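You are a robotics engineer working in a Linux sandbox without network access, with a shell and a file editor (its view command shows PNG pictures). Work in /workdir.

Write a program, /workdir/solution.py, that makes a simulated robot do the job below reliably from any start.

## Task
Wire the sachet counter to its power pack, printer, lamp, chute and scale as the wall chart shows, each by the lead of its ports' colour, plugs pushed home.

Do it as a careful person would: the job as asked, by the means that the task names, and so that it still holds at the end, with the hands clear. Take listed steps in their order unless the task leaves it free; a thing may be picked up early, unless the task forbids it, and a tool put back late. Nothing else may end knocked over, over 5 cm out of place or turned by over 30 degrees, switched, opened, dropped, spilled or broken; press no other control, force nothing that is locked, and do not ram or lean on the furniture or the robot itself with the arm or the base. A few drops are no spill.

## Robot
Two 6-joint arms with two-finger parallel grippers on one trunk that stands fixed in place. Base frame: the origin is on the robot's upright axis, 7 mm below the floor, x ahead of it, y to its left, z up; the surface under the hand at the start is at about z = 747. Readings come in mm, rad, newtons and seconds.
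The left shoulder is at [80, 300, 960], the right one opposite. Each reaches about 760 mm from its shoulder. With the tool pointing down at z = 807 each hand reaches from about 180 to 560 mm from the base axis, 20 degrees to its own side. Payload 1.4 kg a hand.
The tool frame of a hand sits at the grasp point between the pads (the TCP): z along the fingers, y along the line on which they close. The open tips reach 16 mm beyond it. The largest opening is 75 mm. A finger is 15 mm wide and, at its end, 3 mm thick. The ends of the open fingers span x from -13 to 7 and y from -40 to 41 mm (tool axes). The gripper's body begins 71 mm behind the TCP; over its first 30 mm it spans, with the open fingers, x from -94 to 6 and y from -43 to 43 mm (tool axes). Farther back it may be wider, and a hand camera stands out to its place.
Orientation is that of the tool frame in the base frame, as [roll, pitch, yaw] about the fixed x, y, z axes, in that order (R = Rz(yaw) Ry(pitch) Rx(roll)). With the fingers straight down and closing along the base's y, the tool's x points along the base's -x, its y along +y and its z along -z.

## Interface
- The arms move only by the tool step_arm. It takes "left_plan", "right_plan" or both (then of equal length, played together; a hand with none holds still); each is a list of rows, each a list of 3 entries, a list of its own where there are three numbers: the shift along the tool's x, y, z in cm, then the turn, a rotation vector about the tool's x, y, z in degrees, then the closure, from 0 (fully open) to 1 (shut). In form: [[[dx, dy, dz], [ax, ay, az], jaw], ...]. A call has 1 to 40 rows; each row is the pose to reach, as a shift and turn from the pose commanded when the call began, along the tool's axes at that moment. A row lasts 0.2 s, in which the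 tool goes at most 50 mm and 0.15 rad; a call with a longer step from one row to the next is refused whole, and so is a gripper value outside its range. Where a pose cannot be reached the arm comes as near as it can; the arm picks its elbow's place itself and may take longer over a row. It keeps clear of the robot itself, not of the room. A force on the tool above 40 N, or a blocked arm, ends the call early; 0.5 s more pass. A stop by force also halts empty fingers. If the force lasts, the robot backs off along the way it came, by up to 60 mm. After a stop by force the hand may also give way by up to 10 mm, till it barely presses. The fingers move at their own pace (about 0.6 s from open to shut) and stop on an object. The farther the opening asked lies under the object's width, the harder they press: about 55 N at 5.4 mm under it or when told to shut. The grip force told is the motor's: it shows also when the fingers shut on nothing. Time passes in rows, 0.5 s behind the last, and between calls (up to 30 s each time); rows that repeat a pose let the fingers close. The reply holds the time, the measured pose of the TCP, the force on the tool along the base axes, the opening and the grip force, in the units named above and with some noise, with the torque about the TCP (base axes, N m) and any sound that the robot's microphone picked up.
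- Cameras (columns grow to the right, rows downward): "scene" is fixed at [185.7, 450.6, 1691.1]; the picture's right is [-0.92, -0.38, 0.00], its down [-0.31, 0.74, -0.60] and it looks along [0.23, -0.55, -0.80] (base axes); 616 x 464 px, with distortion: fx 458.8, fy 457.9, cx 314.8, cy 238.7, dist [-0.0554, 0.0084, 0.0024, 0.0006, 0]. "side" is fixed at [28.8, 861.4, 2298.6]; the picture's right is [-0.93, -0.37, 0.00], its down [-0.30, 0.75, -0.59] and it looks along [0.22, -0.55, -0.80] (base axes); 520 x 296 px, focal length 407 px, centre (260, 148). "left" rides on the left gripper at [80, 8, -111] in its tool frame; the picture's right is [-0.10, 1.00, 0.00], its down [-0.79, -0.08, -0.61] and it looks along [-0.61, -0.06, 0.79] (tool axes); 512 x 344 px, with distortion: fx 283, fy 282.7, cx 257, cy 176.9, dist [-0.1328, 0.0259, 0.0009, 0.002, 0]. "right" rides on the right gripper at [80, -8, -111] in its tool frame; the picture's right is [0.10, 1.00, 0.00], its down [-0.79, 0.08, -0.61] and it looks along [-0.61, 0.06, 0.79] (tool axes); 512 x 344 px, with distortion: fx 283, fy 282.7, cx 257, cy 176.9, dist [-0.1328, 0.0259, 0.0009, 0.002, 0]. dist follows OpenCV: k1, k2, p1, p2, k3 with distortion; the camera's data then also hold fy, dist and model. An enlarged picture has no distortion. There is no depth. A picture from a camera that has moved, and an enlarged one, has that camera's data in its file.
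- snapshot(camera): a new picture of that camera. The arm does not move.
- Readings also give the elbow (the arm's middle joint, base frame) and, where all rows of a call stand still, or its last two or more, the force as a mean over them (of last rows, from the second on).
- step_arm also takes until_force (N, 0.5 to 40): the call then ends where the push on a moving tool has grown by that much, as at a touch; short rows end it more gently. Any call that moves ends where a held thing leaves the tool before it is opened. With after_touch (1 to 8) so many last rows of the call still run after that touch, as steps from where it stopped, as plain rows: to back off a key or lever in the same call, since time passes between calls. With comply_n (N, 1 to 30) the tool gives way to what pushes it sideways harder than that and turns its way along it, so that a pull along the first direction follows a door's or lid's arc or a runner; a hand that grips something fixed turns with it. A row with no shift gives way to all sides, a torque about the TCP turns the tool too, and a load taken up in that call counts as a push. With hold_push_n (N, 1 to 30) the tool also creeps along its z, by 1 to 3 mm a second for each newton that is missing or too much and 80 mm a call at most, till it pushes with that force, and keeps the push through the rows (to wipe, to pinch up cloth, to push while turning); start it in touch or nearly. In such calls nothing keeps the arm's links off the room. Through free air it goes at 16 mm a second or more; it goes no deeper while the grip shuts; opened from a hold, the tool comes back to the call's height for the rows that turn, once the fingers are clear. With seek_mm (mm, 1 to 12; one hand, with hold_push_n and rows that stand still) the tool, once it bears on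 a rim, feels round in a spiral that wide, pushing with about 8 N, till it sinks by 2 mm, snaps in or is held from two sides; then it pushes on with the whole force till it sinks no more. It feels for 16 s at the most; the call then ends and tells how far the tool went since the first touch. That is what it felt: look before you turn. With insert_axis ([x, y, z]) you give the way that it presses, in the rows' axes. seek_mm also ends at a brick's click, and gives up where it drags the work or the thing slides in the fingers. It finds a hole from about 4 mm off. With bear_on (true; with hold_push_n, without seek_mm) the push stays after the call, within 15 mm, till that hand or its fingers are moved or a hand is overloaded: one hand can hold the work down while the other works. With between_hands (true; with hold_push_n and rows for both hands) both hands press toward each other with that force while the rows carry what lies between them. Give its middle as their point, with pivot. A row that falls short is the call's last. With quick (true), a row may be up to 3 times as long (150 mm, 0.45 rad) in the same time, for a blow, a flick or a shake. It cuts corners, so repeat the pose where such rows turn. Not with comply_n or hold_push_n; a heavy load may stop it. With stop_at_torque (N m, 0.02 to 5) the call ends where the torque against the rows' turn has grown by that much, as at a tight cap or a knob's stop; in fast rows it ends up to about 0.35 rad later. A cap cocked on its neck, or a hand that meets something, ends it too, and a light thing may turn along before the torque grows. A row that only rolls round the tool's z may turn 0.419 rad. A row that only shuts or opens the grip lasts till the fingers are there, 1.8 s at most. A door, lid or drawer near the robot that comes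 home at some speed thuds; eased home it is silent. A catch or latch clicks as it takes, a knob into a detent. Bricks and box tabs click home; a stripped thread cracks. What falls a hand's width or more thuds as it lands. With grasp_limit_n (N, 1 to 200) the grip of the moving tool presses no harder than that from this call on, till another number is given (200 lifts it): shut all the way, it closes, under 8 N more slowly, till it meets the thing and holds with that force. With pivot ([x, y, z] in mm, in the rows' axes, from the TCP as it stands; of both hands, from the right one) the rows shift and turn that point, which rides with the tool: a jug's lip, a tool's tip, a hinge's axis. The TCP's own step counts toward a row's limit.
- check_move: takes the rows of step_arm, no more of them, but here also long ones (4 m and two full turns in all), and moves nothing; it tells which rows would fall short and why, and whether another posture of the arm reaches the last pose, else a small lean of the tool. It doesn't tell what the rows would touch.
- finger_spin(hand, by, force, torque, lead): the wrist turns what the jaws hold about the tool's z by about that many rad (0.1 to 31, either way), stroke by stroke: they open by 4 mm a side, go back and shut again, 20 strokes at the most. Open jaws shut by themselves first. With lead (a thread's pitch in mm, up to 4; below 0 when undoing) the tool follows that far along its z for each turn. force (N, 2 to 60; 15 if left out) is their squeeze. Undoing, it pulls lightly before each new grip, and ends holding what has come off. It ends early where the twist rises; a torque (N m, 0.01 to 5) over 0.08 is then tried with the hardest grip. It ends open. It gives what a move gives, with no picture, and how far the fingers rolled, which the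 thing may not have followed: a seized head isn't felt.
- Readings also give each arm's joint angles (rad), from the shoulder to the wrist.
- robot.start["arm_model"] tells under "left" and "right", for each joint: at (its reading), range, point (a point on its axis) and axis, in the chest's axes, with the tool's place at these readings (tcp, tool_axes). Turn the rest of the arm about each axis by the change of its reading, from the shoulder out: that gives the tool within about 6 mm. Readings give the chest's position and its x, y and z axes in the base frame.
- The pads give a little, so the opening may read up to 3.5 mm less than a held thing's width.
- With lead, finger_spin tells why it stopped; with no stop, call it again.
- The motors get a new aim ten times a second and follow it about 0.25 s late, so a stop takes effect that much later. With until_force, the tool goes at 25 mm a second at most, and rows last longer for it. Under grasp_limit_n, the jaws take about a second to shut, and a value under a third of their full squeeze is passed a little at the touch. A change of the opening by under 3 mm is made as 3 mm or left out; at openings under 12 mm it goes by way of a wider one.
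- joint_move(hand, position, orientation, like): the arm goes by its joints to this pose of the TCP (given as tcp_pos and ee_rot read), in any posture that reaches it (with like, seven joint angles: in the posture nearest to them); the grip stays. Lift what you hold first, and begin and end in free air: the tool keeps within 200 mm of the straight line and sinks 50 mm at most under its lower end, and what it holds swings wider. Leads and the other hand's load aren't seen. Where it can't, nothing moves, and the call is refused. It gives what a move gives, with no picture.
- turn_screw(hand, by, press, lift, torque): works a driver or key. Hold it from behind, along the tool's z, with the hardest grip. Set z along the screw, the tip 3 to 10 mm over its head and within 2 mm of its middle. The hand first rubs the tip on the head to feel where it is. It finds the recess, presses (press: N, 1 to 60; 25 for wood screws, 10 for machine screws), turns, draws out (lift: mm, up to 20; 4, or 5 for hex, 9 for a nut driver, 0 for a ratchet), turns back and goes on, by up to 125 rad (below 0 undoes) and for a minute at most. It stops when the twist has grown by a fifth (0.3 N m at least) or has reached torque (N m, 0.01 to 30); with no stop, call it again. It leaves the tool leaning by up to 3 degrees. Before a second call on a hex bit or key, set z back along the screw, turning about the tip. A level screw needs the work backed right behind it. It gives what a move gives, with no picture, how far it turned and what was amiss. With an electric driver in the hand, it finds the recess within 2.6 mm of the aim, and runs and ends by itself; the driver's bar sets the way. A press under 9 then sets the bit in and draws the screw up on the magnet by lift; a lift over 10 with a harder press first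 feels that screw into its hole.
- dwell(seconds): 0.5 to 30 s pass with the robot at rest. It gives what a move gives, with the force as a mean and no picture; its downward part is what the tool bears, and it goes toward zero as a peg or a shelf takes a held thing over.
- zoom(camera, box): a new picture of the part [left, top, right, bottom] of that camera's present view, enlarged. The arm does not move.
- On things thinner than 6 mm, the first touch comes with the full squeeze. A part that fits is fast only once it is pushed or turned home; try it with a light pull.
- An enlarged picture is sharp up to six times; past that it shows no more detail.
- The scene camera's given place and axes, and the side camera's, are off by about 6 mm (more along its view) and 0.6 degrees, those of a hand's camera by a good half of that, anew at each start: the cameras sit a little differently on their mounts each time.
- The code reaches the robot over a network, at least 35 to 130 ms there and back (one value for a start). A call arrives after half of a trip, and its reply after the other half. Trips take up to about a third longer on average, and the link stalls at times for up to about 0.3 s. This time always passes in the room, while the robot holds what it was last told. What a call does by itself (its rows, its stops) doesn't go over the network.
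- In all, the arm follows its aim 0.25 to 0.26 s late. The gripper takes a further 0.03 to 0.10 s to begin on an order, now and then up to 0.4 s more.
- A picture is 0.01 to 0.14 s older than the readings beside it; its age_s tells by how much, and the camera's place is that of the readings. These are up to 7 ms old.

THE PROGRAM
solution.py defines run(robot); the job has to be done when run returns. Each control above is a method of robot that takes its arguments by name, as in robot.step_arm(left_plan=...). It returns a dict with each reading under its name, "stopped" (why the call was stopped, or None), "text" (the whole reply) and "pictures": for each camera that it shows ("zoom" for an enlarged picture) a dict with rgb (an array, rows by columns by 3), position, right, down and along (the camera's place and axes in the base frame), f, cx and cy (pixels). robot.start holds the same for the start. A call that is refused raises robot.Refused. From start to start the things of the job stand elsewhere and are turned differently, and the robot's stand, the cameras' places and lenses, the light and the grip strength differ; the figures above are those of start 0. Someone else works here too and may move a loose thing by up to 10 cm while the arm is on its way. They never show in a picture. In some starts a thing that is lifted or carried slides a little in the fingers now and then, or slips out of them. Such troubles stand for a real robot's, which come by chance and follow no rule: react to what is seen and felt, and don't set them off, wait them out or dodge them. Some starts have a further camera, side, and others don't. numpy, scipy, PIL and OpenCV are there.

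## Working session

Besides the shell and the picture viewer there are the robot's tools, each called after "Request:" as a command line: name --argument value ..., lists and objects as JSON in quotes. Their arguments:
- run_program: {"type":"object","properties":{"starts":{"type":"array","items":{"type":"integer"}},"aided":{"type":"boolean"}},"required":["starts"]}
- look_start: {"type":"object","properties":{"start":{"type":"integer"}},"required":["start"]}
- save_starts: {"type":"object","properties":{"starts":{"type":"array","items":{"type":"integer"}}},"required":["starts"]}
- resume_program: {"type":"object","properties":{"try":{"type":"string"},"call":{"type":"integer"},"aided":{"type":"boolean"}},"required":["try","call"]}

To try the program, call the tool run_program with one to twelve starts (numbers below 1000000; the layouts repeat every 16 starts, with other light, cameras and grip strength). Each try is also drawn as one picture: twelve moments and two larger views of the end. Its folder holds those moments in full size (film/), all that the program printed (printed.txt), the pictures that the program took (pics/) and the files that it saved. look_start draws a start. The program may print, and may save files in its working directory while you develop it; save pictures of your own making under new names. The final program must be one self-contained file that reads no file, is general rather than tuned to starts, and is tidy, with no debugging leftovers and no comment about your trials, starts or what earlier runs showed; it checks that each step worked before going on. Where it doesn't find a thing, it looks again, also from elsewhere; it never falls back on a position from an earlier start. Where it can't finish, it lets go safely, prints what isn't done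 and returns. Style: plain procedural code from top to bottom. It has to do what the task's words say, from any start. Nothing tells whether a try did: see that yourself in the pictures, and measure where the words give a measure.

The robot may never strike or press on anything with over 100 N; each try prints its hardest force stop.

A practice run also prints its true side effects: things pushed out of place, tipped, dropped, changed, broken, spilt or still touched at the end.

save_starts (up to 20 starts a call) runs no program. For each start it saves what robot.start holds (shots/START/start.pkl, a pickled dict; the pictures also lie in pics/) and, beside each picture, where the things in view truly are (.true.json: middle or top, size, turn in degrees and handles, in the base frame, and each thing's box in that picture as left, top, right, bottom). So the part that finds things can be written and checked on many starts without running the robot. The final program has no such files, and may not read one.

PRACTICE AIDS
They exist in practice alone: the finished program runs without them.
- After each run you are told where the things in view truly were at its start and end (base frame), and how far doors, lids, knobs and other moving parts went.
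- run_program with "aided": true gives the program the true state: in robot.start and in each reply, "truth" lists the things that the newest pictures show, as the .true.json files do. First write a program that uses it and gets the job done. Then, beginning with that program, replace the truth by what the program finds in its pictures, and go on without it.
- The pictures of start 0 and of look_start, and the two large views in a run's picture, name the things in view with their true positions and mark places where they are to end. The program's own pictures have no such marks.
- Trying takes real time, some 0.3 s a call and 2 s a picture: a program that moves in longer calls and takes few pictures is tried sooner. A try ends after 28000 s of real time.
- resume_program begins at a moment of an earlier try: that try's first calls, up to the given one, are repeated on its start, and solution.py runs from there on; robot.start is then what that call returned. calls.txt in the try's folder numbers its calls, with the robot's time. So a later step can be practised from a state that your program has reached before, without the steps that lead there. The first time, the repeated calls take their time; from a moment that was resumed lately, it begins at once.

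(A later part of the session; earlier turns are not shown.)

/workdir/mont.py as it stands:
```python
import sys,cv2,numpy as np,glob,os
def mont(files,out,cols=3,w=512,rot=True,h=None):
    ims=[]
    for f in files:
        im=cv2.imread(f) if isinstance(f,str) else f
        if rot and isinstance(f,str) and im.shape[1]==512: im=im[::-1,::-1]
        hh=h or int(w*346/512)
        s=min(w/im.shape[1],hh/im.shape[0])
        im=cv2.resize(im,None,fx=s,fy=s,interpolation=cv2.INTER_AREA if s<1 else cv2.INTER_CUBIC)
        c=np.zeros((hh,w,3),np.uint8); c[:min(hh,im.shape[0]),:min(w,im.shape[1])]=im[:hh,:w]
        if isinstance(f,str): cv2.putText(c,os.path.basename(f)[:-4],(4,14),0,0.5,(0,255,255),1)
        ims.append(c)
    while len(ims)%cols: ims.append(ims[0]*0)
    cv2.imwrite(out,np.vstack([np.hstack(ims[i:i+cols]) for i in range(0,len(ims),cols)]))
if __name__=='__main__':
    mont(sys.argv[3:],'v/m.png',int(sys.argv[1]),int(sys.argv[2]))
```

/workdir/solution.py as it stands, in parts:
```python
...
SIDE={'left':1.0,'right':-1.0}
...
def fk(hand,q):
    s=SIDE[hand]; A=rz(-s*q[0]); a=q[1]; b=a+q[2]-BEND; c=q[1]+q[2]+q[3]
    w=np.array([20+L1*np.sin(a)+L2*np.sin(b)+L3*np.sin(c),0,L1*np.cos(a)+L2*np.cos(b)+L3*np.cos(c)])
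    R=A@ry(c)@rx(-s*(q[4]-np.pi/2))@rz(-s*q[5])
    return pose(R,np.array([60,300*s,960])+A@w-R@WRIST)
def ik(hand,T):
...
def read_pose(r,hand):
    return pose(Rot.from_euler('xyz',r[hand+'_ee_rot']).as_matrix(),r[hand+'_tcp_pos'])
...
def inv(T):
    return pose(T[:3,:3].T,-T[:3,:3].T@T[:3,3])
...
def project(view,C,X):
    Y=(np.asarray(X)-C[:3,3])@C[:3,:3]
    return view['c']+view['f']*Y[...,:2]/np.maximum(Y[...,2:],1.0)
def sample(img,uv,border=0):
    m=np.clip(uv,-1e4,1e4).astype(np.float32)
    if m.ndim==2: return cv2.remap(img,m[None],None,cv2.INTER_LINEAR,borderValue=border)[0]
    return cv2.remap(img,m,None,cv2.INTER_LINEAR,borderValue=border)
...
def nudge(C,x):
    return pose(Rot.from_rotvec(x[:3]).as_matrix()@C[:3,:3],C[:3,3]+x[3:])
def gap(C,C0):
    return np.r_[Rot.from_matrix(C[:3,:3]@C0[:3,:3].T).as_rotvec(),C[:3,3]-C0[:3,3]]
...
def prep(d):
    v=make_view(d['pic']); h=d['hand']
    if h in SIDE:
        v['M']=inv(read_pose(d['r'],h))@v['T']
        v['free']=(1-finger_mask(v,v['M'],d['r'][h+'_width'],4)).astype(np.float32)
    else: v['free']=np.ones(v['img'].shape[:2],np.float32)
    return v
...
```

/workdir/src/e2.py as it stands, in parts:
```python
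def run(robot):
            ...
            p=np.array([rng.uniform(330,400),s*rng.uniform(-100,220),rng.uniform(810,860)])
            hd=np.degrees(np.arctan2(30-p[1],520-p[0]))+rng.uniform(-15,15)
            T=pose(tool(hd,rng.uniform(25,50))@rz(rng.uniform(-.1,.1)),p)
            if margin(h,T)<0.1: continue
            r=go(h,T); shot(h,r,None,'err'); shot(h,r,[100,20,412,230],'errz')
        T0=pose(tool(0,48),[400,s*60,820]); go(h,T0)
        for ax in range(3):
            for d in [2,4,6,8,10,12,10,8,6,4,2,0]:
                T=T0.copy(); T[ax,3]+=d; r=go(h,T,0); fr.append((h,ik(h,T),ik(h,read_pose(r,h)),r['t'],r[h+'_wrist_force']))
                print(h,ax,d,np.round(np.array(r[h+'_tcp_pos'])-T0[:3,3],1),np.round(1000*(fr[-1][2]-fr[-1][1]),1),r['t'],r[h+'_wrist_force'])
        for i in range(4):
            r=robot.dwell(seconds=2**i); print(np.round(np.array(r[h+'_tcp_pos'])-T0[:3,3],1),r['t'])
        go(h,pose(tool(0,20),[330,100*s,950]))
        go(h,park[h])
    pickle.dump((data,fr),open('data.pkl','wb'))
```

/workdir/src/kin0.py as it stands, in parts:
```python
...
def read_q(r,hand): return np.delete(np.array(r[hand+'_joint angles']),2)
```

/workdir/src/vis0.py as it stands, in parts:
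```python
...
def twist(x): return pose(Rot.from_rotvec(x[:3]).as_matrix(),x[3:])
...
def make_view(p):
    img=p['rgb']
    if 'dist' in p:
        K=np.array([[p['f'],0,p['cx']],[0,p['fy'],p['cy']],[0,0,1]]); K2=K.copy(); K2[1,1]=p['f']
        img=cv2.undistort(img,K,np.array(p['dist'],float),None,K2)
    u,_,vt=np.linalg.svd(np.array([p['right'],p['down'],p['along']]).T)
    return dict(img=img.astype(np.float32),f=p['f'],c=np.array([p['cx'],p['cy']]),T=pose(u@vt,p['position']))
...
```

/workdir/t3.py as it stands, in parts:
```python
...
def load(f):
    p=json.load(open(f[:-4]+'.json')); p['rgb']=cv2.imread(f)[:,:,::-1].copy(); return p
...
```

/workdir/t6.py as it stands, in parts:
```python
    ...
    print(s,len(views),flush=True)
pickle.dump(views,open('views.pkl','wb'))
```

```bash
cd /workdir && export OMP_NUM_THREADS=1 OPENBLAS_NUM_THREADS=1 && cat > t8.py <<'E'
exec(open('solution.py').read())
np.set_printoptions(precision=2,suppress=True,linewidth=190)
from scipy.optimize import least_squares
views=pickle.load(open('poses.pkl','rb'))
P=np.array([[0,y,0] for y in [299.5,195.3,100,50,0,-50,-100,-170.6,-259,-381]],float)
for s in [0,5,7,27,44,61]:
    vs=[w for w in views if w['s']==s and w['n']>=3]
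    for w in vs:
        w['q']=ik(w['h'],read_pose(w['d']['r'],w['h']))
        cov=np.linalg.inv(w['H'])*4+np.diag([.002]*3+[.5]*3)**2
        w['W']=np.linalg.cholesky(np.linalg.inv(cov)).T
    B0=vs[0]['B']
    def res(x,raw=False):
        B=nudge(B0,np.r_[0,0,x[:4]]); out=[]
        for w in vs:
            a=x[5:17] if w['h']=='left' else x[17:29]
            C=inv(B)@fk(w['h'],w['q']+a[:6])@nudge(w['v']['M'],a[6:])
            C[:3,3]/=1+x[4]
            g=gap(w['C'],C); out.append(g if raw else w['W']@g)
        if raw: return np.array(out)
        sg=np.r_[[.05]*6,[.004]*3,[2.5]*3]
        return np.r_[np.concatenate(out),x[5:17]/sg,x[17:]/sg]
    r=least_squares(res,np.zeros(29),loss='soft_l1',x_scale='jac'); x=r.x
    print(s,'scale',round(1+x[4],4),'B',nudge(B0,np.r_[0,0,x[:4]])[:3,3],np.degrees(np.arctan2(B0[1,0],B0[0,0])+x[0]))
    g=res(x,True)*[57.3,57.3,57.3,1,1,1]
    for h,a in (('left',x[5:17]),('right',x[17:])):
        k=[w['h']==h for w in vs]
        print('  ',h,np.degrees(a[:9]),a[9:],'mad',1.48*np.median(np.abs(g[k]),axis=0))
    if s==27:
        for w,e in zip(vs,g):
            if w['h']=='left' and w['d']['tag']!='portz': print('     ',w['d']['tag'],w['n'],w['q'],np.round((w['q']-ik(w['h'],w['d']['cmd']))*1000).astype(int),e)
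E
time python3 t8.py
```

```text
0 scale 1.0017 B [468.1  -56.13 782.32] -11.549923083313818
   left [-1.32  0.71 -0.02 -1.87 -2.19 -1.37  0.06  0.05  0.05] [-1.71 -7.18  0.63] mad [0.06 0.21 0.14 0.89 0.75 1.06]
   right [-0.57  0.55 -0.64 -1.77 -1.13 -0.38 -0.97  0.44  0.03] [ 4.54 -3.6   0.64] mad [0.06 0.33 0.25 1.24 0.55 1.34]
5 scale 1.0042 B [499.24 -36.14 771.32] -6.759370869201585
   left [ 0.38  1.57 -0.5  -2.11 -0.62 -2.44  0.37  0.25  0.03] [-0.07 -1.27  1.05] mad [0.07 0.52 0.13 1.09 0.71 1.63]
   right [-1.02  1.45 -0.08  0.05  1.53 -1.71 -1.   -0.4  -0.02] [ 6.58  0.38 -0.94] mad [0.09 0.33 0.34 1.12 0.95 1.51]
7 scale 0.993 B [497.21 215.71 773.52] 12.053852480311257
   left [-2.76  0.48  2.11  3.17 -0.38  0.04 -0.53  0.29 -0.03] [10.69  2.95  4.58] mad [0.04 0.39 0.13 0.51 0.31 1.31]
   right [ 2.61  2.01  0.02 -2.11  0.31 -3.09 -0.01  0.44 -0.05] [ 1.63  2.19 -3.57] mad [0.16 0.41 0.43 1.47 1.77 2.2 ]
27 scale 1.0003 B [536.14  16.22 770.32] 0.5624975081781722
   left [ 0.37  1.3   0.09 -3.55 -0.88 -1.85  0.15  0.14 -0.02] [ 4.84  2.36 -3.31] mad [0.06 0.36 0.13 1.1  1.01 1.2 ]
   right [-2.04  1.67  0.32 -0.94 -1.15 -0.46 -0.34  0.45 -0.01] [ 4.08  0.08 -2.96] mad [0.07 0.36 0.38 1.36 1.32 1.86]
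      survey 9 [ 0.82 -0.04  2.16  0.48  2.08  0.68] [ -8  14 -13  10 -11  -7] [ 0.02 -0.64  0.07 -2.57  1.47 -3.47]
      port 3 [-0.07  0.29  2.47 -0.45  1.56 -0.01] [ 0 -7 21  0  7  8] [-0.34 -0.55 -0.06 -0.75  0.33 -2.26]
      port 5 [ 0.25  0.33  2.39 -0.41  1.79  0.2 ] [ -7  -9  14 -21 -12  -7] [-0.29 -0.78 -0.01 -0.2   0.15 -2.88]
      port 6 [ 0.51  0.44  2.18 -0.25  1.97  0.4 ] [ -4 -11  10 -14  -9  -5] [-0.19  0.12 -0.09  1.06  0.18  0.09]
      port 6 [ 0.71  0.62  1.86 -0.02  2.1   0.57] [ -5 -18  20 -18 -11  -7] [-0.04 -0.06 -0.05  0.24  0.26 -0.2 ]
      port 6 [0.86 0.88 1.36 0.29 2.19 0.71] [ -4 -12  10 -15 -10  -5] [ 0.04 -0.29 -0.14 -0.49  1.19 -0.88]
      err 5 [-0.03  0.04  2.47  0.11  1.51 -0.11] [  3  21 -10 -21   9  10] [-0.02 -0.64 -0.01  0.36 -0.76 -2.81]
      err 5 [ 0.19  0.06  2.38  0.31  1.4  -0.36] [  7  15  -9 -14  -7   8] [ 0.12 -0.7   0.25 -3.04 -0.99 -1.39]
      err 6 [0.86 0.27 2.07 0.28 1.9  0.44] [ -5 -12  11  -9 -11 -10] [-0.06 -0.84 -0.01 -1.1   1.94 -4.79]
      err 3 [ 0.2   0.26  2.08  0.45  1.3  -0.75] [  9  -6  17 -25  12  16] [ 0.44 -0.73  0.28 -3.38 -1.16  1.52]
      err 5 [ 0.52 -0.06  2.57 -0.04  1.39 -0.29] [  3   7 -10  -7   9   7] [-0.02 -0.45  0.17 -1.63 -0.91 -2.77]
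      err 8 [0.82 0.39 1.89 0.42 2.02 0.7 ] [ -2 -20  28 -20  -4 -10] [-0.04 -0.49  0.02 -0.63  1.63 -2.12]
      err 7 [ 0.21 -0.1   2.47  0.32  1.59 -0.03] [ -3  13  -7 -20   6   3] [ 0.11 -0.67  0.23 -2.87 -0.69 -1.88]
      err 5 [0.48 0.06 2.28 0.46 1.83 0.6 ] [ 0 17  0 -5  7  5] [ 0.08 -1.03 -0.   -2.83 -0.5  -4.34]
      err 5 [ 0.48  0.24  2.21  0.04  1.33 -0.38] [ 5 -8 13  8 13  8] [ 0.19 -0.02  0.31 -1.62 -1.55  0.53]
      err 4 [-0.16  0.16  2.27  0.35  0.9  -0.99] [  2  -1   9 -19   9   7] [ 0.03  1.06 -0.13  2.92  0.94  4.59]
      err 8 [ 0.56 -0.1   2.62 -0.01  1.84  0.37] [  6  12 -15  13  -4   9] [-0.19 -0.55 -0.05 -1.87 -0.31 -3.89]
      err 8 [ 0.27  0.11  2.27  0.17  1.31 -0.32] [  4 -18  12  -3  11  12] [ 0.19 -0.44  0.3  -2.73 -1.46 -0.25]
      err 5 [0.68 0.55 1.72 0.39 1.67 0.14] [-4 -8  1 -3 -8 -8] [ 0.06 -0.22  0.19 -0.15 -0.11 -0.24]
      err 8 [0.91 0.6  1.66 0.5  2.17 0.97] [ -3 -15  18 -17 -10 -11] [-0.01 -0.24 -0.12 -0.3   2.07 -0.66]
      err 5 [0.91 0.41 1.93 0.42 1.92 0.71] [  0 -17  15  -9 -12  -2] [ 0.03 -0.78  0.01 -0.96  1.85 -4.38]
      err 10 [ 0.16  0.07  2.36  0.07  1.45 -0.24] [-3 14 -7 10  1  0] [ 0.11 -0.7   0.24 -3.1  -1.13 -1.77]
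      err 7 [0.5  0.3  2.13 0.24 1.62 0.19] [-4 -1 -2 -8 -9 -4] [ 0.02 -0.36  0.28 -0.31 -0.29 -0.72]
      err 8 [ 0.2  -0.02  2.55  0.01  1.55  0.03] [ 8  6 -8 11 17 11] [-0.   -0.56  0.2  -2.24 -0.59 -2.39]
      err 7 [0.59 0.49 1.78 0.55 1.84 0.65] [ -2 -14  11  -7  -6  -6] [ 0.05 -0.25  0.06  0.37  0.71 -0.14]
      hyst 5 [0.71 0.64 1.83 0.01 2.1  0.58] [ -1 -10   6  15 -10   9] [-0.08  0.05 -0.04 -0.07 -0.14  0.05]
      hyst 5 [0.71 0.64 1.81 0.01 2.1  0.58] [  3 -12   3  13  -5  10] [-0.13  0.13 -0.26 -1.05 -1.    0.36]
      hyst 5 [0.7  0.65 1.79 0.02 2.1  0.57] [  4 -10   2  10  -3   8] [-0.08  0.21 -0.31 -1.16 -1.09  0.81]
      hyst 5 [0.71 0.65 1.8  0.01 2.1  0.57] [  0  -1 -12  12  -4   4] [-0.06  0.23 -0.3  -0.95 -1.09  0.71]
      hyst 5 [0.71 0.65 1.81 0.01 2.1  0.57] [ -3   7 -15  14  -7   0] [-0.    0.13 -0.07  0.35 -0.04  0.26]
      hyst 5 [0.71 0.65 1.83 0.01 2.11 0.57] [ -5  14 -10  14 -10  -5] [ 0.03 -0.03 -0.03  0.42  0.25 -0.43]
      hyst 5 [ 0.71  0.65  1.84 -0.    2.1   0.57] [ -2  20 -10  15  -8   1] [ 0.02 -0.13 -0.14 -0.33 -0.49 -0.92]
      hyst 5 [ 0.71  0.64  1.86 -0.02  2.1   0.57] [ 3 18 -5 10 -3  5] [-0.01 -0.13 -0.28 -1.1  -1.31 -0.71]
      hyst 5 [ 0.7   0.64  1.87 -0.02  2.1   0.57] [  3  23 -10  13   2   8] [-0.02 -0.21 -0.31 -1.31 -1.27 -1.08]
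      hyst 5 [ 0.7   0.64  1.87 -0.02  2.1   0.57] [-1 17  0  9 -2  4] [-0.   -0.23 -0.09  0.02  0.28 -0.86]
      hyst 5 [ 0.71  0.64  1.86 -0.02  2.1   0.57] [-6  8 11 -5 -7 -5] [-0.01 -0.14 -0.02  0.28  0.31 -0.81]
      hyst 5 [ 0.71  0.64  1.85 -0.01  2.1   0.57] [ -4   1  10  -7 -11  -6] [-0.01  0.05 -0.02  0.31  0.24 -0.02]
      hyst 5 [ 0.71  0.64  1.85 -0.    2.1   0.57] [ -5   8  14 -10 -13  -7] [ 0.01  0.01 -0.    0.4   0.42 -0.4 ]
      hyst 5 [0.72 0.64 1.84 0.01 2.1  0.57] [ -4  18  10 -11 -11  -6] [ 0.02  0.04 -0.01  0.34  0.33 -0.3 ]
      hyst 5 [0.71 0.63 1.84 0.02 2.1  0.57] [ -5  20  11  -9 -12  -7] [ 0.03  0.12 -0.03  0.32  0.24 -0.07]
      hyst 5 [0.71 0.63 1.84 0.02 2.1  0.57] [ -5  12   7   3 -12  -6] [ 0.03  0.06 -0.02  0.37  0.21 -0.06]
      hyst 5 [0.72 0.63 1.84 0.02 2.11 0.57] [ -4   3   3  12 -10  -5] [ 0.05  0.11 -0.01  0.35  0.21  0.29]
      hyst 5 [0.71 0.63 1.84 0.   2.1  0.57] [ -6  -6   2  10 -12  -7] [-0.03  0.09 -0.06  0.27  0.1   0.36]
44 scale 1.0032 B [481.76   3.18 778.35] 5.073644081868114
   left [-2.97  0.61  0.68  2.84 -0.41  0.66  0.22 -0.02 -0.01] [ 6.1   0.44 -1.99] mad [0.07 0.25 0.14 1.05 0.85 0.98]
   right [ 0.8   1.52 -1.01 -0.39 -1.55 -0.25 -0.33  0.21 -0.03] [ 4.19  2.36 -2.25] mad [0.13 0.26 0.35 1.25 1.24 1.04]
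61 scale 0.9975 B [469.67 122.29 775.75] 7.018925241757777
   left [-0.54  0.24  0.12  2.3   1.38  1.73  0.06  0.28 -0.02] [-3.39  0.36  5.23] mad [0.08 0.14 0.11 0.61 0.73 0.91]
   right [ 0.36  1.27 -1.11  2.3   0.88  0.43 -0.66 -0.11 -0.04] [-6.71  3.83  9.42] mad [0.08 0.29 0.35 1.73 1.08 1.21]
real	0m21.022s
user	0m20.986s
sys	0m0.024s
```

```bash
cd /workdir && export OMP_NUM_THREADS=1 OPENBLAS_NUM_THREADS=1 && cat > t9.py <<'E'
exec(open('solution.py').read())
np.set_printoptions(precision=2,suppress=True,linewidth=190)
views=pickle.load(open('views.pkl','rb'))
y,z=np.meshgrid(np.arange(420,-480,-.5),np.arange(190,-50,-.5))
ims=[]
for w in views:
    if w['s']==27 and w['d']['tag']=='survey':
        im=sample(w['v']['img'],project(w['v'],w['C'],np.dstack([0*y,y,z])))[:,:,::-1].copy()
        for zz in range(-40,190,20):
            im[int((190-zz)*2),::4]=(255,0,255); cv2.putText(im,str(zz),(0,int((190-zz)*2)),0,.4,(0,255,255),1)
        for yy in range(-450,401,50): cv2.putText(im,'|'+str(yy),(int((420-yy)*2)-2,475),0,.4,(0,255,255),1)
        ims.append(im)
cv2.imwrite('v/m.png',np.vstack(ims))
def jac(h,q):
    T=fk(h,q); return np.array([gap(fk(h,q+1e-5*e),T)/1e-5 for e in np.eye(6)]).T
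for s in [0,5,27,44]:
  for h in SIDE:
    A=[];Tq=[]
    for w in views:
        if w['h']==h and w['s']==s:
            r=w['d']['r']; q=ik(h,read_pose(r,h)); e=ik(h,w['d']['cmd'])-q
            A.append(e); Tq.append(jac(h,q).T@np.r_[np.array(r[h+'_torque'])*1000,r[h+'_wrist_force']]/1000)
    A=np.array(A);Tq=np.array(Tq)
    print(s,h,'K',np.array([-np.polyfit(A[:,j],Tq[:,j],1)[0] for j in range(6)]),'corr',np.array([np.corrcoef(A[:,j],Tq[:,j])[0,1] for j in range(6)]),'sd',A.std(0)*1000)
E
time python3 t9.py
```

```text
0 left K [ 21.51  -3.23  46.51 -11.41  -4.12   5.15] corr [-0.36  0.11 -0.82  0.39  0.3  -0.57] sd [ 4.31 12.95 11.5  12.88  7.88  6.89]
0 right K [ 3.53  1.65 38.17 -7.4  -4.67  3.52] corr [-0.11 -0.06 -0.74  0.36  0.35 -0.48] sd [ 8.74 11.13 10.99 15.5   9.23 10.64]
5 left K [ 25.14  -3.25  42.23 -12.89  -5.6    4.46] corr [-0.35  0.14 -0.75  0.36  0.43 -0.43] sd [ 4.74 13.69 10.61 10.31 10.1   6.71]
5 right K [16.1  -2.61 33.6  -2.82 -3.3   5.32] corr [-0.25  0.1  -0.51  0.07  0.31 -0.55] sd [ 4.19 13.42  9.23  8.13 11.07  7.22]
27 left K [ 21.29  -3.04  41.31 -13.48  -3.64   5.13] corr [-0.29  0.13 -0.73  0.45  0.24 -0.55] sd [ 4.23 13.   11.15 12.6   8.39  7.36]
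27 right K [ 25.28  -2.18  34.42 -10.08  -7.41   6.19] corr [-0.46  0.09 -0.61  0.33  0.51 -0.65] sd [ 5.84 12.33  9.86 11.25  8.33  7.79]
44 left K [ 17.11  -2.46  42.65 -18.76  -6.3    3.49] corr [-0.23  0.1  -0.78  0.51  0.32 -0.31] sd [ 3.9  12.64 10.88 10.4   6.49  6.31]
44 right K [23.47  1.55 32.01 -5.09 -6.85  5.84] corr [-0.52 -0.08 -0.69  0.16  0.52 -0.68] sd [ 6.17 12.59 11.31 10.11  9.69  8.36]
real	0m0.811s
user	0m0.599s
sys	0m0.216s
```

View /workdir/v/m.png

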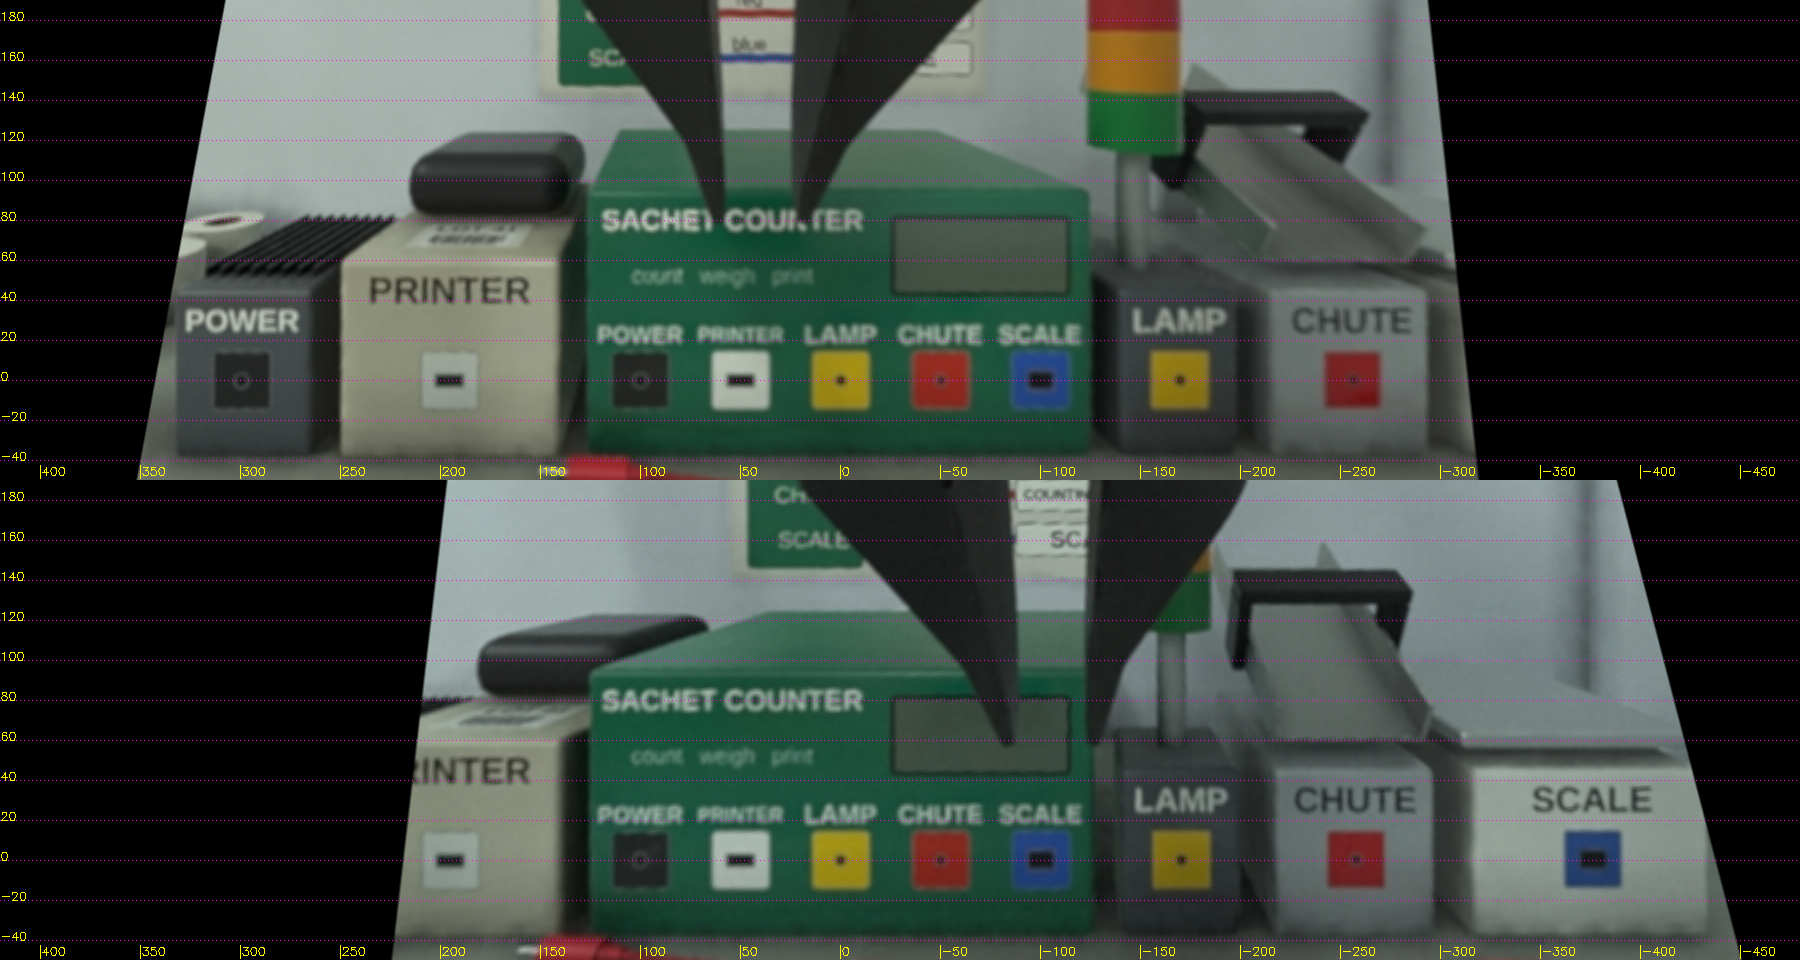

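```bash
cd /workdir && export OMP_NUM_THREADS=1 OPENBLAS_NUM_THREADS=1 && cat > t10.py <<'E'
exec(open('solution.py').read())
from mont import mont
ims=[]
for s in [0,44]:
    data,Bs=pickle.load(open(f'runs/007_start{s}/data.pkl','rb'))
    for d in data:
        if d['tag']=='fingers' and (s==0 or d['hand']=='left'):
            v=prep(d); im=d['pic']['rgb'][:,:,::-1].copy(); w=d['r'][d['hand']+'_width']
            for sg in(-1,1):
                uv=project(v,v['M'],[[6.5,sg*w/2,-30],[6.5,sg*w/2,16],[6.5,sg*(w/2+3),16],[6.5,sg*(w/2+8),-3]])
                cv2.polylines(im,[uv.astype(np.int32)],False,(255,0,255))
            print(w,v['f'],np.round(v['M'],3).tolist())
            ims.append(im[::-1,::-1].copy())
mont(ims,'v/m.png',3,600)
views=pickle.load(open('views.pkl','rb'))
P=[299.5,195.3,100,50,0,-50,-100,-170.6,-259,-381]
y,z=np.meshgrid(np.arange(18,-18,-.1),np.arange(18,-18,-.1)); out=[]
for py in P:
    w=min([w for w in views if w['s']==27 and w['d']['tag']=='portz'],key=lambda w:abs(w['C'][1,3]-py))
    im=sample(w['v']['img'],project(w['v'],w['C'],np.dstack([0*y,y+py,z])))[:,:,::-1].copy()
    for t in(40,320): im[t,::30]=im[::30,t]=(255,0,255)
    out.append(im)
a=cv2.imread('v/m.png'); cv2.imwrite('v/m.png',np.vstack([a,np.hstack(out[:5]),np.hstack(out[5:])]))
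E
time python3 t10.py
```

```text
75.0 466.2 [[-0.098, -0.788, -0.608, 80.375], [0.995, -0.077, -0.06, 7.876], [-0.0, -0.611, 0.791, -110.411], [0.0, 0.0, 0.0, 1.0]]
14.8 821.7 [[-0.098, -0.787, -0.609, 80.191], [0.995, -0.077, -0.06, 7.699], [-0.0, -0.612, 0.791, -110.312], [0.0, 0.0, 0.0, 1.0]]
75.0 466.2 [[0.097, -0.788, -0.608, 79.161], [0.995, 0.076, 0.059, -8.942], [-0.0, -0.611, 0.792, -112.168], [0.0, 0.0, 0.0, 1.0]]
15.4 821.7 [[0.098, -0.788, -0.608, 78.927], [0.995, 0.078, 0.06, -9.065], [-0.0, -0.611, 0.791, -112.466], [0.0, 0.0, 0.0, 1.0]]
75.1 466.2 [[-0.097, -0.787, -0.61, 80.295], [0.995, -0.076, -0.059, 7.915], [0.0, -0.613, 0.79, -110.268], [0.0, 0.0, 0.0, 1.0]]
14.6 821.7 [[-0.097, -0.787, -0.609, 80.241], [0.995, -0.077, -0.06, 7.863], [0.0, -0.612, 0.791, -110.13], [0.0, 0.0, 0.0, 1.0]]
real	0m0.850s
user	0m0.538s
sys	0m0.269s
```

View /workdir/v/m.png

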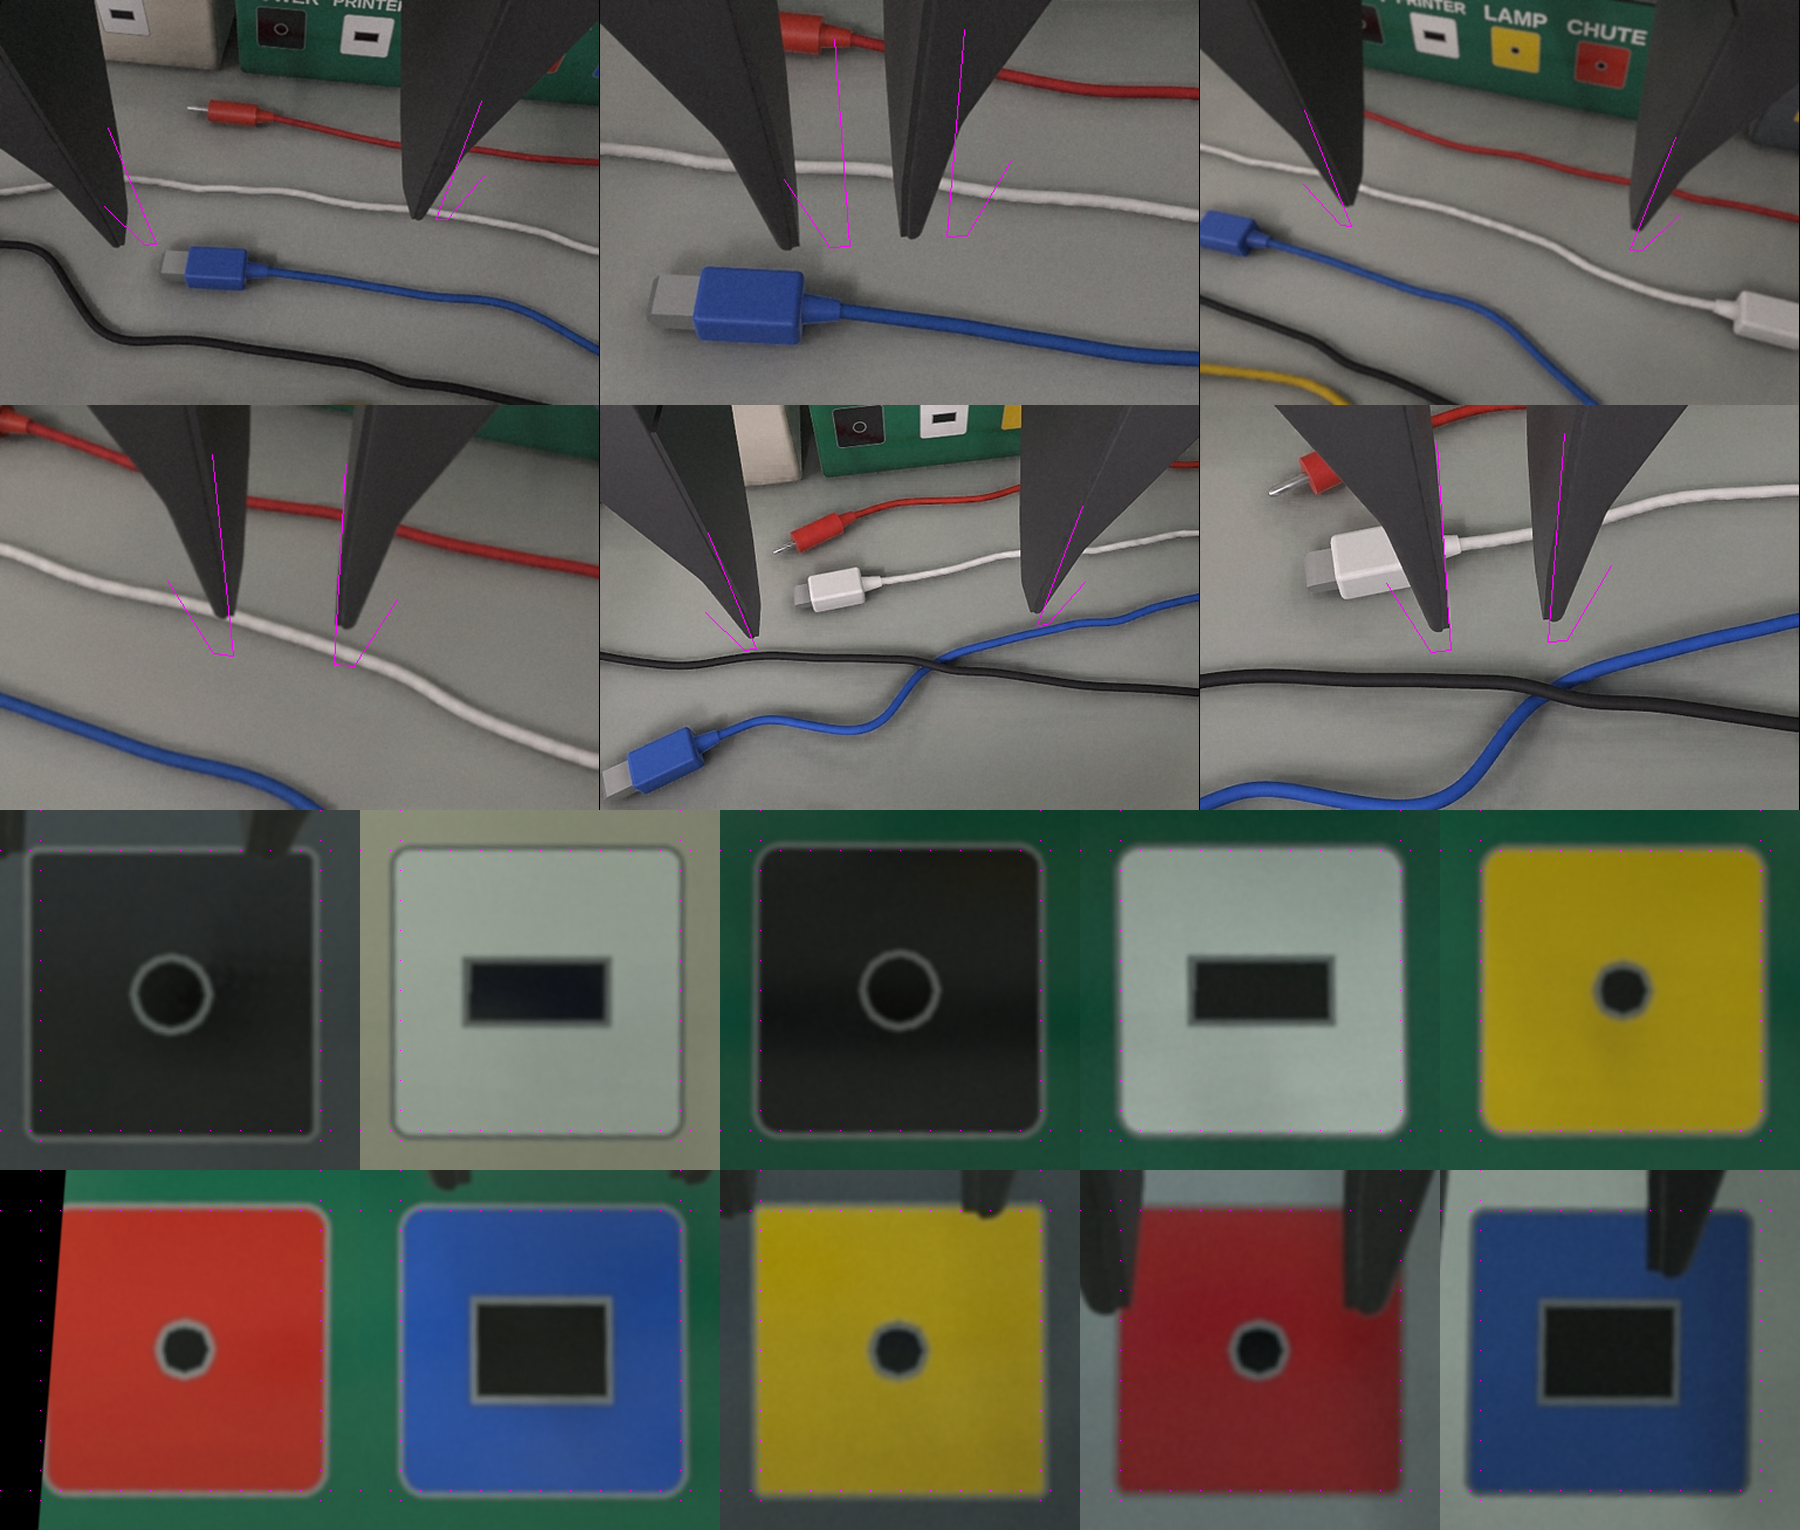

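```bash
cd /workdir && export OMP_NUM_THREADS=1 OPENBLAS_NUM_THREADS=1 && cat >> src/vis0.py <<'E'
def finger_tips(view,grey,M,width,tip=(6.0,1.3,13.5)):
    out=[]
    for s in(-1,1):
        y,z=np.meshgrid(np.arange(-20,20,.1),np.arange(-25,18,.1))
        X=np.dstack([0*y+tip[0],s*(width/2+tip[1]+y),tip[2]+z]); uv=project(view,M,X)
        g=cv2.GaussianBlur(sample(grey,uv),(0,0),1.5)
        dark=np.percentile(g[:60],15); light=np.median(g[-120:])
        for _ in range(2):
            n,lab=cv2.connectedComponents(cv2.morphologyEx((g<(dark+light)/2).astype(np.uint8),cv2.MORPH_OPEN,np.ones((9,9))))
            if n<2 or not lab[5].any(): return None
            m=lab==np.bincount(lab[5])[1:].argmax()+1
            end=np.nonzero(m.any(1))[0].max(); col=int(np.nonzero(m[end])[0].mean())
            if end>len(g)-25 or end<50: return None
            light=np.median(g[end+12:end+25,max(0,col-20):col+20]); dark=np.median(g[end-40:end-15][m[end-40:end-15]])
        if m[end-15].sum()>50 or light<1.4*dark: return None
        col=np.nonzero(m[end-6:end])[1].mean()
        out.append(uv[end,int(round(col))])
    return np.array(out)
E
cat src/kin0.py src/vis0.py src/mot0.py > lib.py
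cat > t11.py <<'E'
exec(open('lib.py').read())
np.set_printoptions(precision=2,suppress=True,linewidth=190)
from scipy.optimize import least_squares
R={h:[] for h in SIDE}; Ms={h:[] for h in SIDE}
def solve(v,M,uv,w):
    X=np.array([[6,s*(w/2+1.3),13.5] for s in(-1,1)])
    return least_squares(lambda a:np.r_[(project(v,twist(a)@M,X)-uv).ravel()*3,a/[.005,.005,.005,30,30,30]],np.zeros(6),x_scale='jac').x
for s in list(range(16))+list(range(100,116)):
    d=pickle.load(open(f'shots/{s}/start.pkl','rb'))
    for h in SIDE:
        v=make_view(d['pictures'][h]); M=inv(read_pose(d,h))@v['T']; Ms[h].append(M)
        uv=finger_tips(v,v['img'].max(2),M,75)
        if uv is None: continue
        R[h].append(solve(v,M,uv,75)*[57.3,57.3,57.3,1,1,1])
for h in SIDE:
    a=np.array(R[h]); print(h,len(a),a.mean(0),np.median(a,0),a.std(0)); print(np.round(np.mean(Ms[h],0),4).tolist(),np.std(Ms[h],0)[:3,3])
for s in [0,5,7,27,44,61]:
    data,Bs=pickle.load(open(f'runs/007_start{s}/data.pkl','rb'))
    for d in data:
        if d['tag']=='fingers':
            v=prep(d); h=d['hand']; w=d['r'][h+'_width']; M=np.mean(Ms[h],0)
            uv=finger_tips(v,v['img'].max(2),M,w)
            print(s,h,w,None if uv is None else solve(v,M,uv,w)*[57.3,57.3,57.3,1,1,1])
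E
python3 t11.py
```

```text
left 19 [-0.03 -0.    0.05 -3.53 -0.32  1.78] [-0.03 -0.    0.05 -2.82  0.19  0.7 ] [0.12 0.   0.22 3.84 2.77 5.47]
[[-0.0971, -0.7871, -0.6091, 80.0992], [0.9953, -0.0767, -0.0596, 7.8253], [0.0001, -0.6121, 0.7908, -110.279], [0.0, 0.0, 0.0, 1.0]] [0.21 0.17 0.14]
right 23 [ 0.01  0.   -0.01  1.2   1.73 -0.51] [-0.01  0.    0.02  1.54  1.08 -0.42] [0.09 0.   0.15 2.95 2.34 3.59]
[[0.098, -0.7869, -0.6092, 79.0991], [0.9952, 0.0775, 0.06, -9.0503], [0.0, -0.6122, 0.7907, -112.3348], [0.0, 0.0, 0.0, 1.0]] [0.41 0.19 0.45]
0 left 75.0 [-0.14 -0.    0.25 -2.73 -7.38  1.98]
0 left 14.8 [   0.08    0.02    0.05  427.63   61.5  -732.4 ]
0 right 75.0 [ 0.02  0.   -0.03  3.24  0.06  1.89]
0 right 15.4 [  -0.15    0.02   -0.1   452.04 -121.28 -726.23]
5 left 74.9 None
5 left 14.8 [ -0.6   -0.     1.05 -39.27  -8.91  63.46]
5 right 74.9 None
5 right 14.8 [  -0.13    0.02   -0.09  425.42 -107.61 -726.68]
7 left 75.0 [ -0.39   0.     0.62  27.35  15.47 -38.32]
7 left 15.3 [-0.05  0.    0.08  2.54  1.6   2.21]
7 right 75.0 [-0.1   0.    0.17  0.23 -2.41 -1.19]
7 right 14.7 [ 0.   -0.    0.   -3.23 -1.8   4.89]
27 left 74.9 None
27 left 14.8 None
27 right 74.9 None
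27 right 14.8 None
44 left 75.1 [-0.09  0.    0.15  3.47  0.13 -3.02]
44 left 14.6 [   0.13    0.02    0.09  438.01  105.95 -712.8 ]
44 right 75.1 [ 0.08  0.   -0.14  1.71  0.58 -2.07]
44 right 15.1 [  -0.14    0.02   -0.1   429.14 -113.8  -733.06]
61 left 75.0 [ 0.02 -0.   -0.03 -4.4  -0.99  5.42]
61 left 14.5 [-0.   -0.   -0.   -7.41 -1.37 10.57]
61 right 75.0 [-0.14 -0.    0.24 -6.42  1.71 11.81]
61 right 14.5 [  -0.14    0.02   -0.09  420.51 -113.66 -718.97]
```

```bash
cd /workdir && export OMP_NUM_THREADS=1 OPENBLAS_NUM_THREADS=1 && python3 - <<'E'
s=open('src/vis0.py').read()
s=s[:s.index('def finger_tips')]+'''def finger_tips(view,grey,M,width,tip=(6.0,1.3,13.5)):
    y,z=np.meshgrid(np.arange(-20,20,.125),np.arange(-32,28,.125))
    ky,kz=np.meshgrid(np.arange(-40,41)*.125,np.arange(-40,41)*.125)
    inside=((np.abs(ky)<0.5)&(kz<-0.9)).astype(np.uint8)
    outside=((np.abs(np.hypot(ky,kz+1)-3.2)<0.3)&(kz>-1.5)).astype(np.uint8)
    out=[]
    for s in(-1,1):
        uv=project(view,M,np.dstack([0*y+tip[0],s*(width/2+tip[1]+y),tip[2]+z]))
        g=cv2.GaussianBlur(sample(grey,uv),(0,0),1.2)
        light,dark=cv2.erode(g,outside,borderValue=0),cv2.dilate(g,inside,borderValue=255)
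        i,j=np.unravel_index(np.argmax(light-dark),g.shape)
        if light[i,j]<1.25*dark[i,j]: return None
        near=(np.abs(y-y[i,j])<2.5)&(np.abs(z-z[i,j])<2.2)
        m=near&(g<(light[i,j]+dark[i,j])/2)
        end=np.nonzero(m.sum(1)>=5)[0].max()
        out.append(uv[end,int(round(np.nonzero(m[end-5:end])[1].mean()))])
    return np.array(out)
'''
open('src/vis0.py','w').write(s)
E
cat src/kin0.py src/vis0.py src/mot0.py > lib.py; cat >> t11.py <<'E'
views=pickle.load(open('poses.pkl','rb'))
for h in SIDE:
    M0=np.mean(Ms[h],0); M0[:3,3]=[80,8*SIDE[h],-111]
    for s in (0,27):
        a=np.array([w['v']['M'][:3,3] for w in views if w['h']==h and w['s']==s]); 
        b=np.array([gap(read_pose(w['d']['r'],h),w['v']['T']@inv(M0))*[1000,1000,1000,1,1,1] for w in views if w['h']==h and w['s']==s])
        c=np.array([gap(fk(h,read_q(w['d']['r'],h)),w['v']['T']@inv(M0))[3:] for w in views if w['h']==h and w['s']==s])
        print(h,a.mean(0),a.std(0),b.mean(0),b.std(0),c.mean(0),c.std(0))
E
python3 t11.py
```

```text
left 29 [ 0.15 -0.   -0.23 -2.48 -0.5   1.13] [ 0.   -0.    0.   -2.29 -0.14 -0.79] [0.73 0.   1.13 3.63 2.54 6.5 ]
[[-0.0971, -0.7871, -0.6091, 80.0992], [0.9953, -0.0767, -0.0596, 7.8253], [0.0001, -0.6121, 0.7908, -110.279], [0.0, 0.0, 0.0, 1.0]] [0.21 0.17 0.14]
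right 31 [ 0.12  0.   -0.19  0.62  1.3   0.78] [ 0.02  0.   -0.03  1.15  1.06  0.29] [0.58 0.   0.94 3.64 2.47 6.52]
[[0.098, -0.7869, -0.6092, 79.0991], [0.9952, 0.0775, 0.06, -9.0503], [0.0, -0.6122, 0.7907, -112.3348], [0.0, 0.0, 0.0, 1.0]] [0.41 0.19 0.45]
0 left 75.0 [-0.16 -0.    0.27 -2.73 -7.35  1.99]
0 left 14.8 [   0.08    0.02    0.05  426.42   61.24 -730.5 ]
0 right 75.0 [ 0.02  0.   -0.04  3.06  0.07  2.09]
0 right 15.4 [ 0.12 -0.   -0.2  -0.56  0.41  8.03]
5 left 74.9 [ 0.12 -0.   -0.21 -2.29 -0.63 -0.42]
5 left 14.8 [ 0.11 -0.   -0.18 -6.29 -1.02  6.5 ]
5 right 74.9 [-0.15  0.    0.25  2.1   0.87 -2.52]
5 right 14.8 [-0.11 -0.    0.19 -1.5   1.31  3.67]
7 left 75.0 [-0.12  0.    0.19  5.61  1.97 -2.72]
7 left 15.3 [-0.06  0.    0.1   2.1   1.49  2.85]
7 right 75.0 [-0.08  0.    0.14  0.27 -2.39 -1.34]
7 right 14.7 [-0.05 -0.    0.09 -3.48 -1.79  5.23]
27 left 74.9 [ 0.13  0.   -0.22  2.78  2.72 -4.36]
27 left 14.8 [   0.01    0.02   -0.    437.44    1.09 -728.6 ]
27 right 74.9 [-0.2   0.    0.33  3.65 -0.46 -2.67]
27 right 14.8 [-0.12 -0.    0.19  0.59 -0.04  2.52]
44 left 75.1 [-0.11  0.    0.19  3.33  0.06 -2.89]
44 left 14.6 [-0.06 -0.    0.1  -0.02 -0.27  2.73]
44 right 75.1 [ 0.06  0.   -0.11  1.54  0.62 -1.83]
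44 right 15.1 [ 0.17 -0.   -0.28 -2.08  1.04  4.5 ]
61 left 75.0 [-0.   -0.   -0.   -4.38 -0.99  5.32]
61 left 14.5 [-0.   -0.   -0.   -7.76 -1.38 11.17]
61 right 75.0 [-0.14 -0.    0.23 -6.32  1.68 11.72]
61 right 14.5 [  -0.13    0.02   -0.09  415.68 -112.4  -711.03]
left [  80.1     7.87 -110.3 ] [0.2  0.23 0.16] [-0.33 -0.65  0.15 -0.31  0.22  0.67] [0.55 0.75 0.75 0.25 0.2  0.18] [-0.31  0.25  0.67] [0.31 0.29 0.31]
left [  80.08    7.85 -110.3 ] [0.2  0.19 0.15] [ 0.17 -0.71 -1.25 -0.38  0.01  0.66] [0.47 0.69 0.72 0.2  0.19 0.15] [-0.33 -0.01  0.74] [0.26 0.29 0.33]
right [  79.17   -9.06 -112.43] [0.16 0.21 0.15] [-0.42 -0.81  0.17  0.58  0.97 -1.49] [0.54 0.64 0.78 0.31 0.22 0.14] [ 0.54  1.08 -1.38] [0.43 0.37 0.35]
right [  79.19   -9.04 -112.43] [0.19 0.21 0.18] [ 0.32 -0.94 -0.95  0.18  0.89 -1.46] [0.56 0.56 0.81 0.47 0.23 0.18] [ 0.07  0.99 -1.44] [0.43 0.36 0.37]
```

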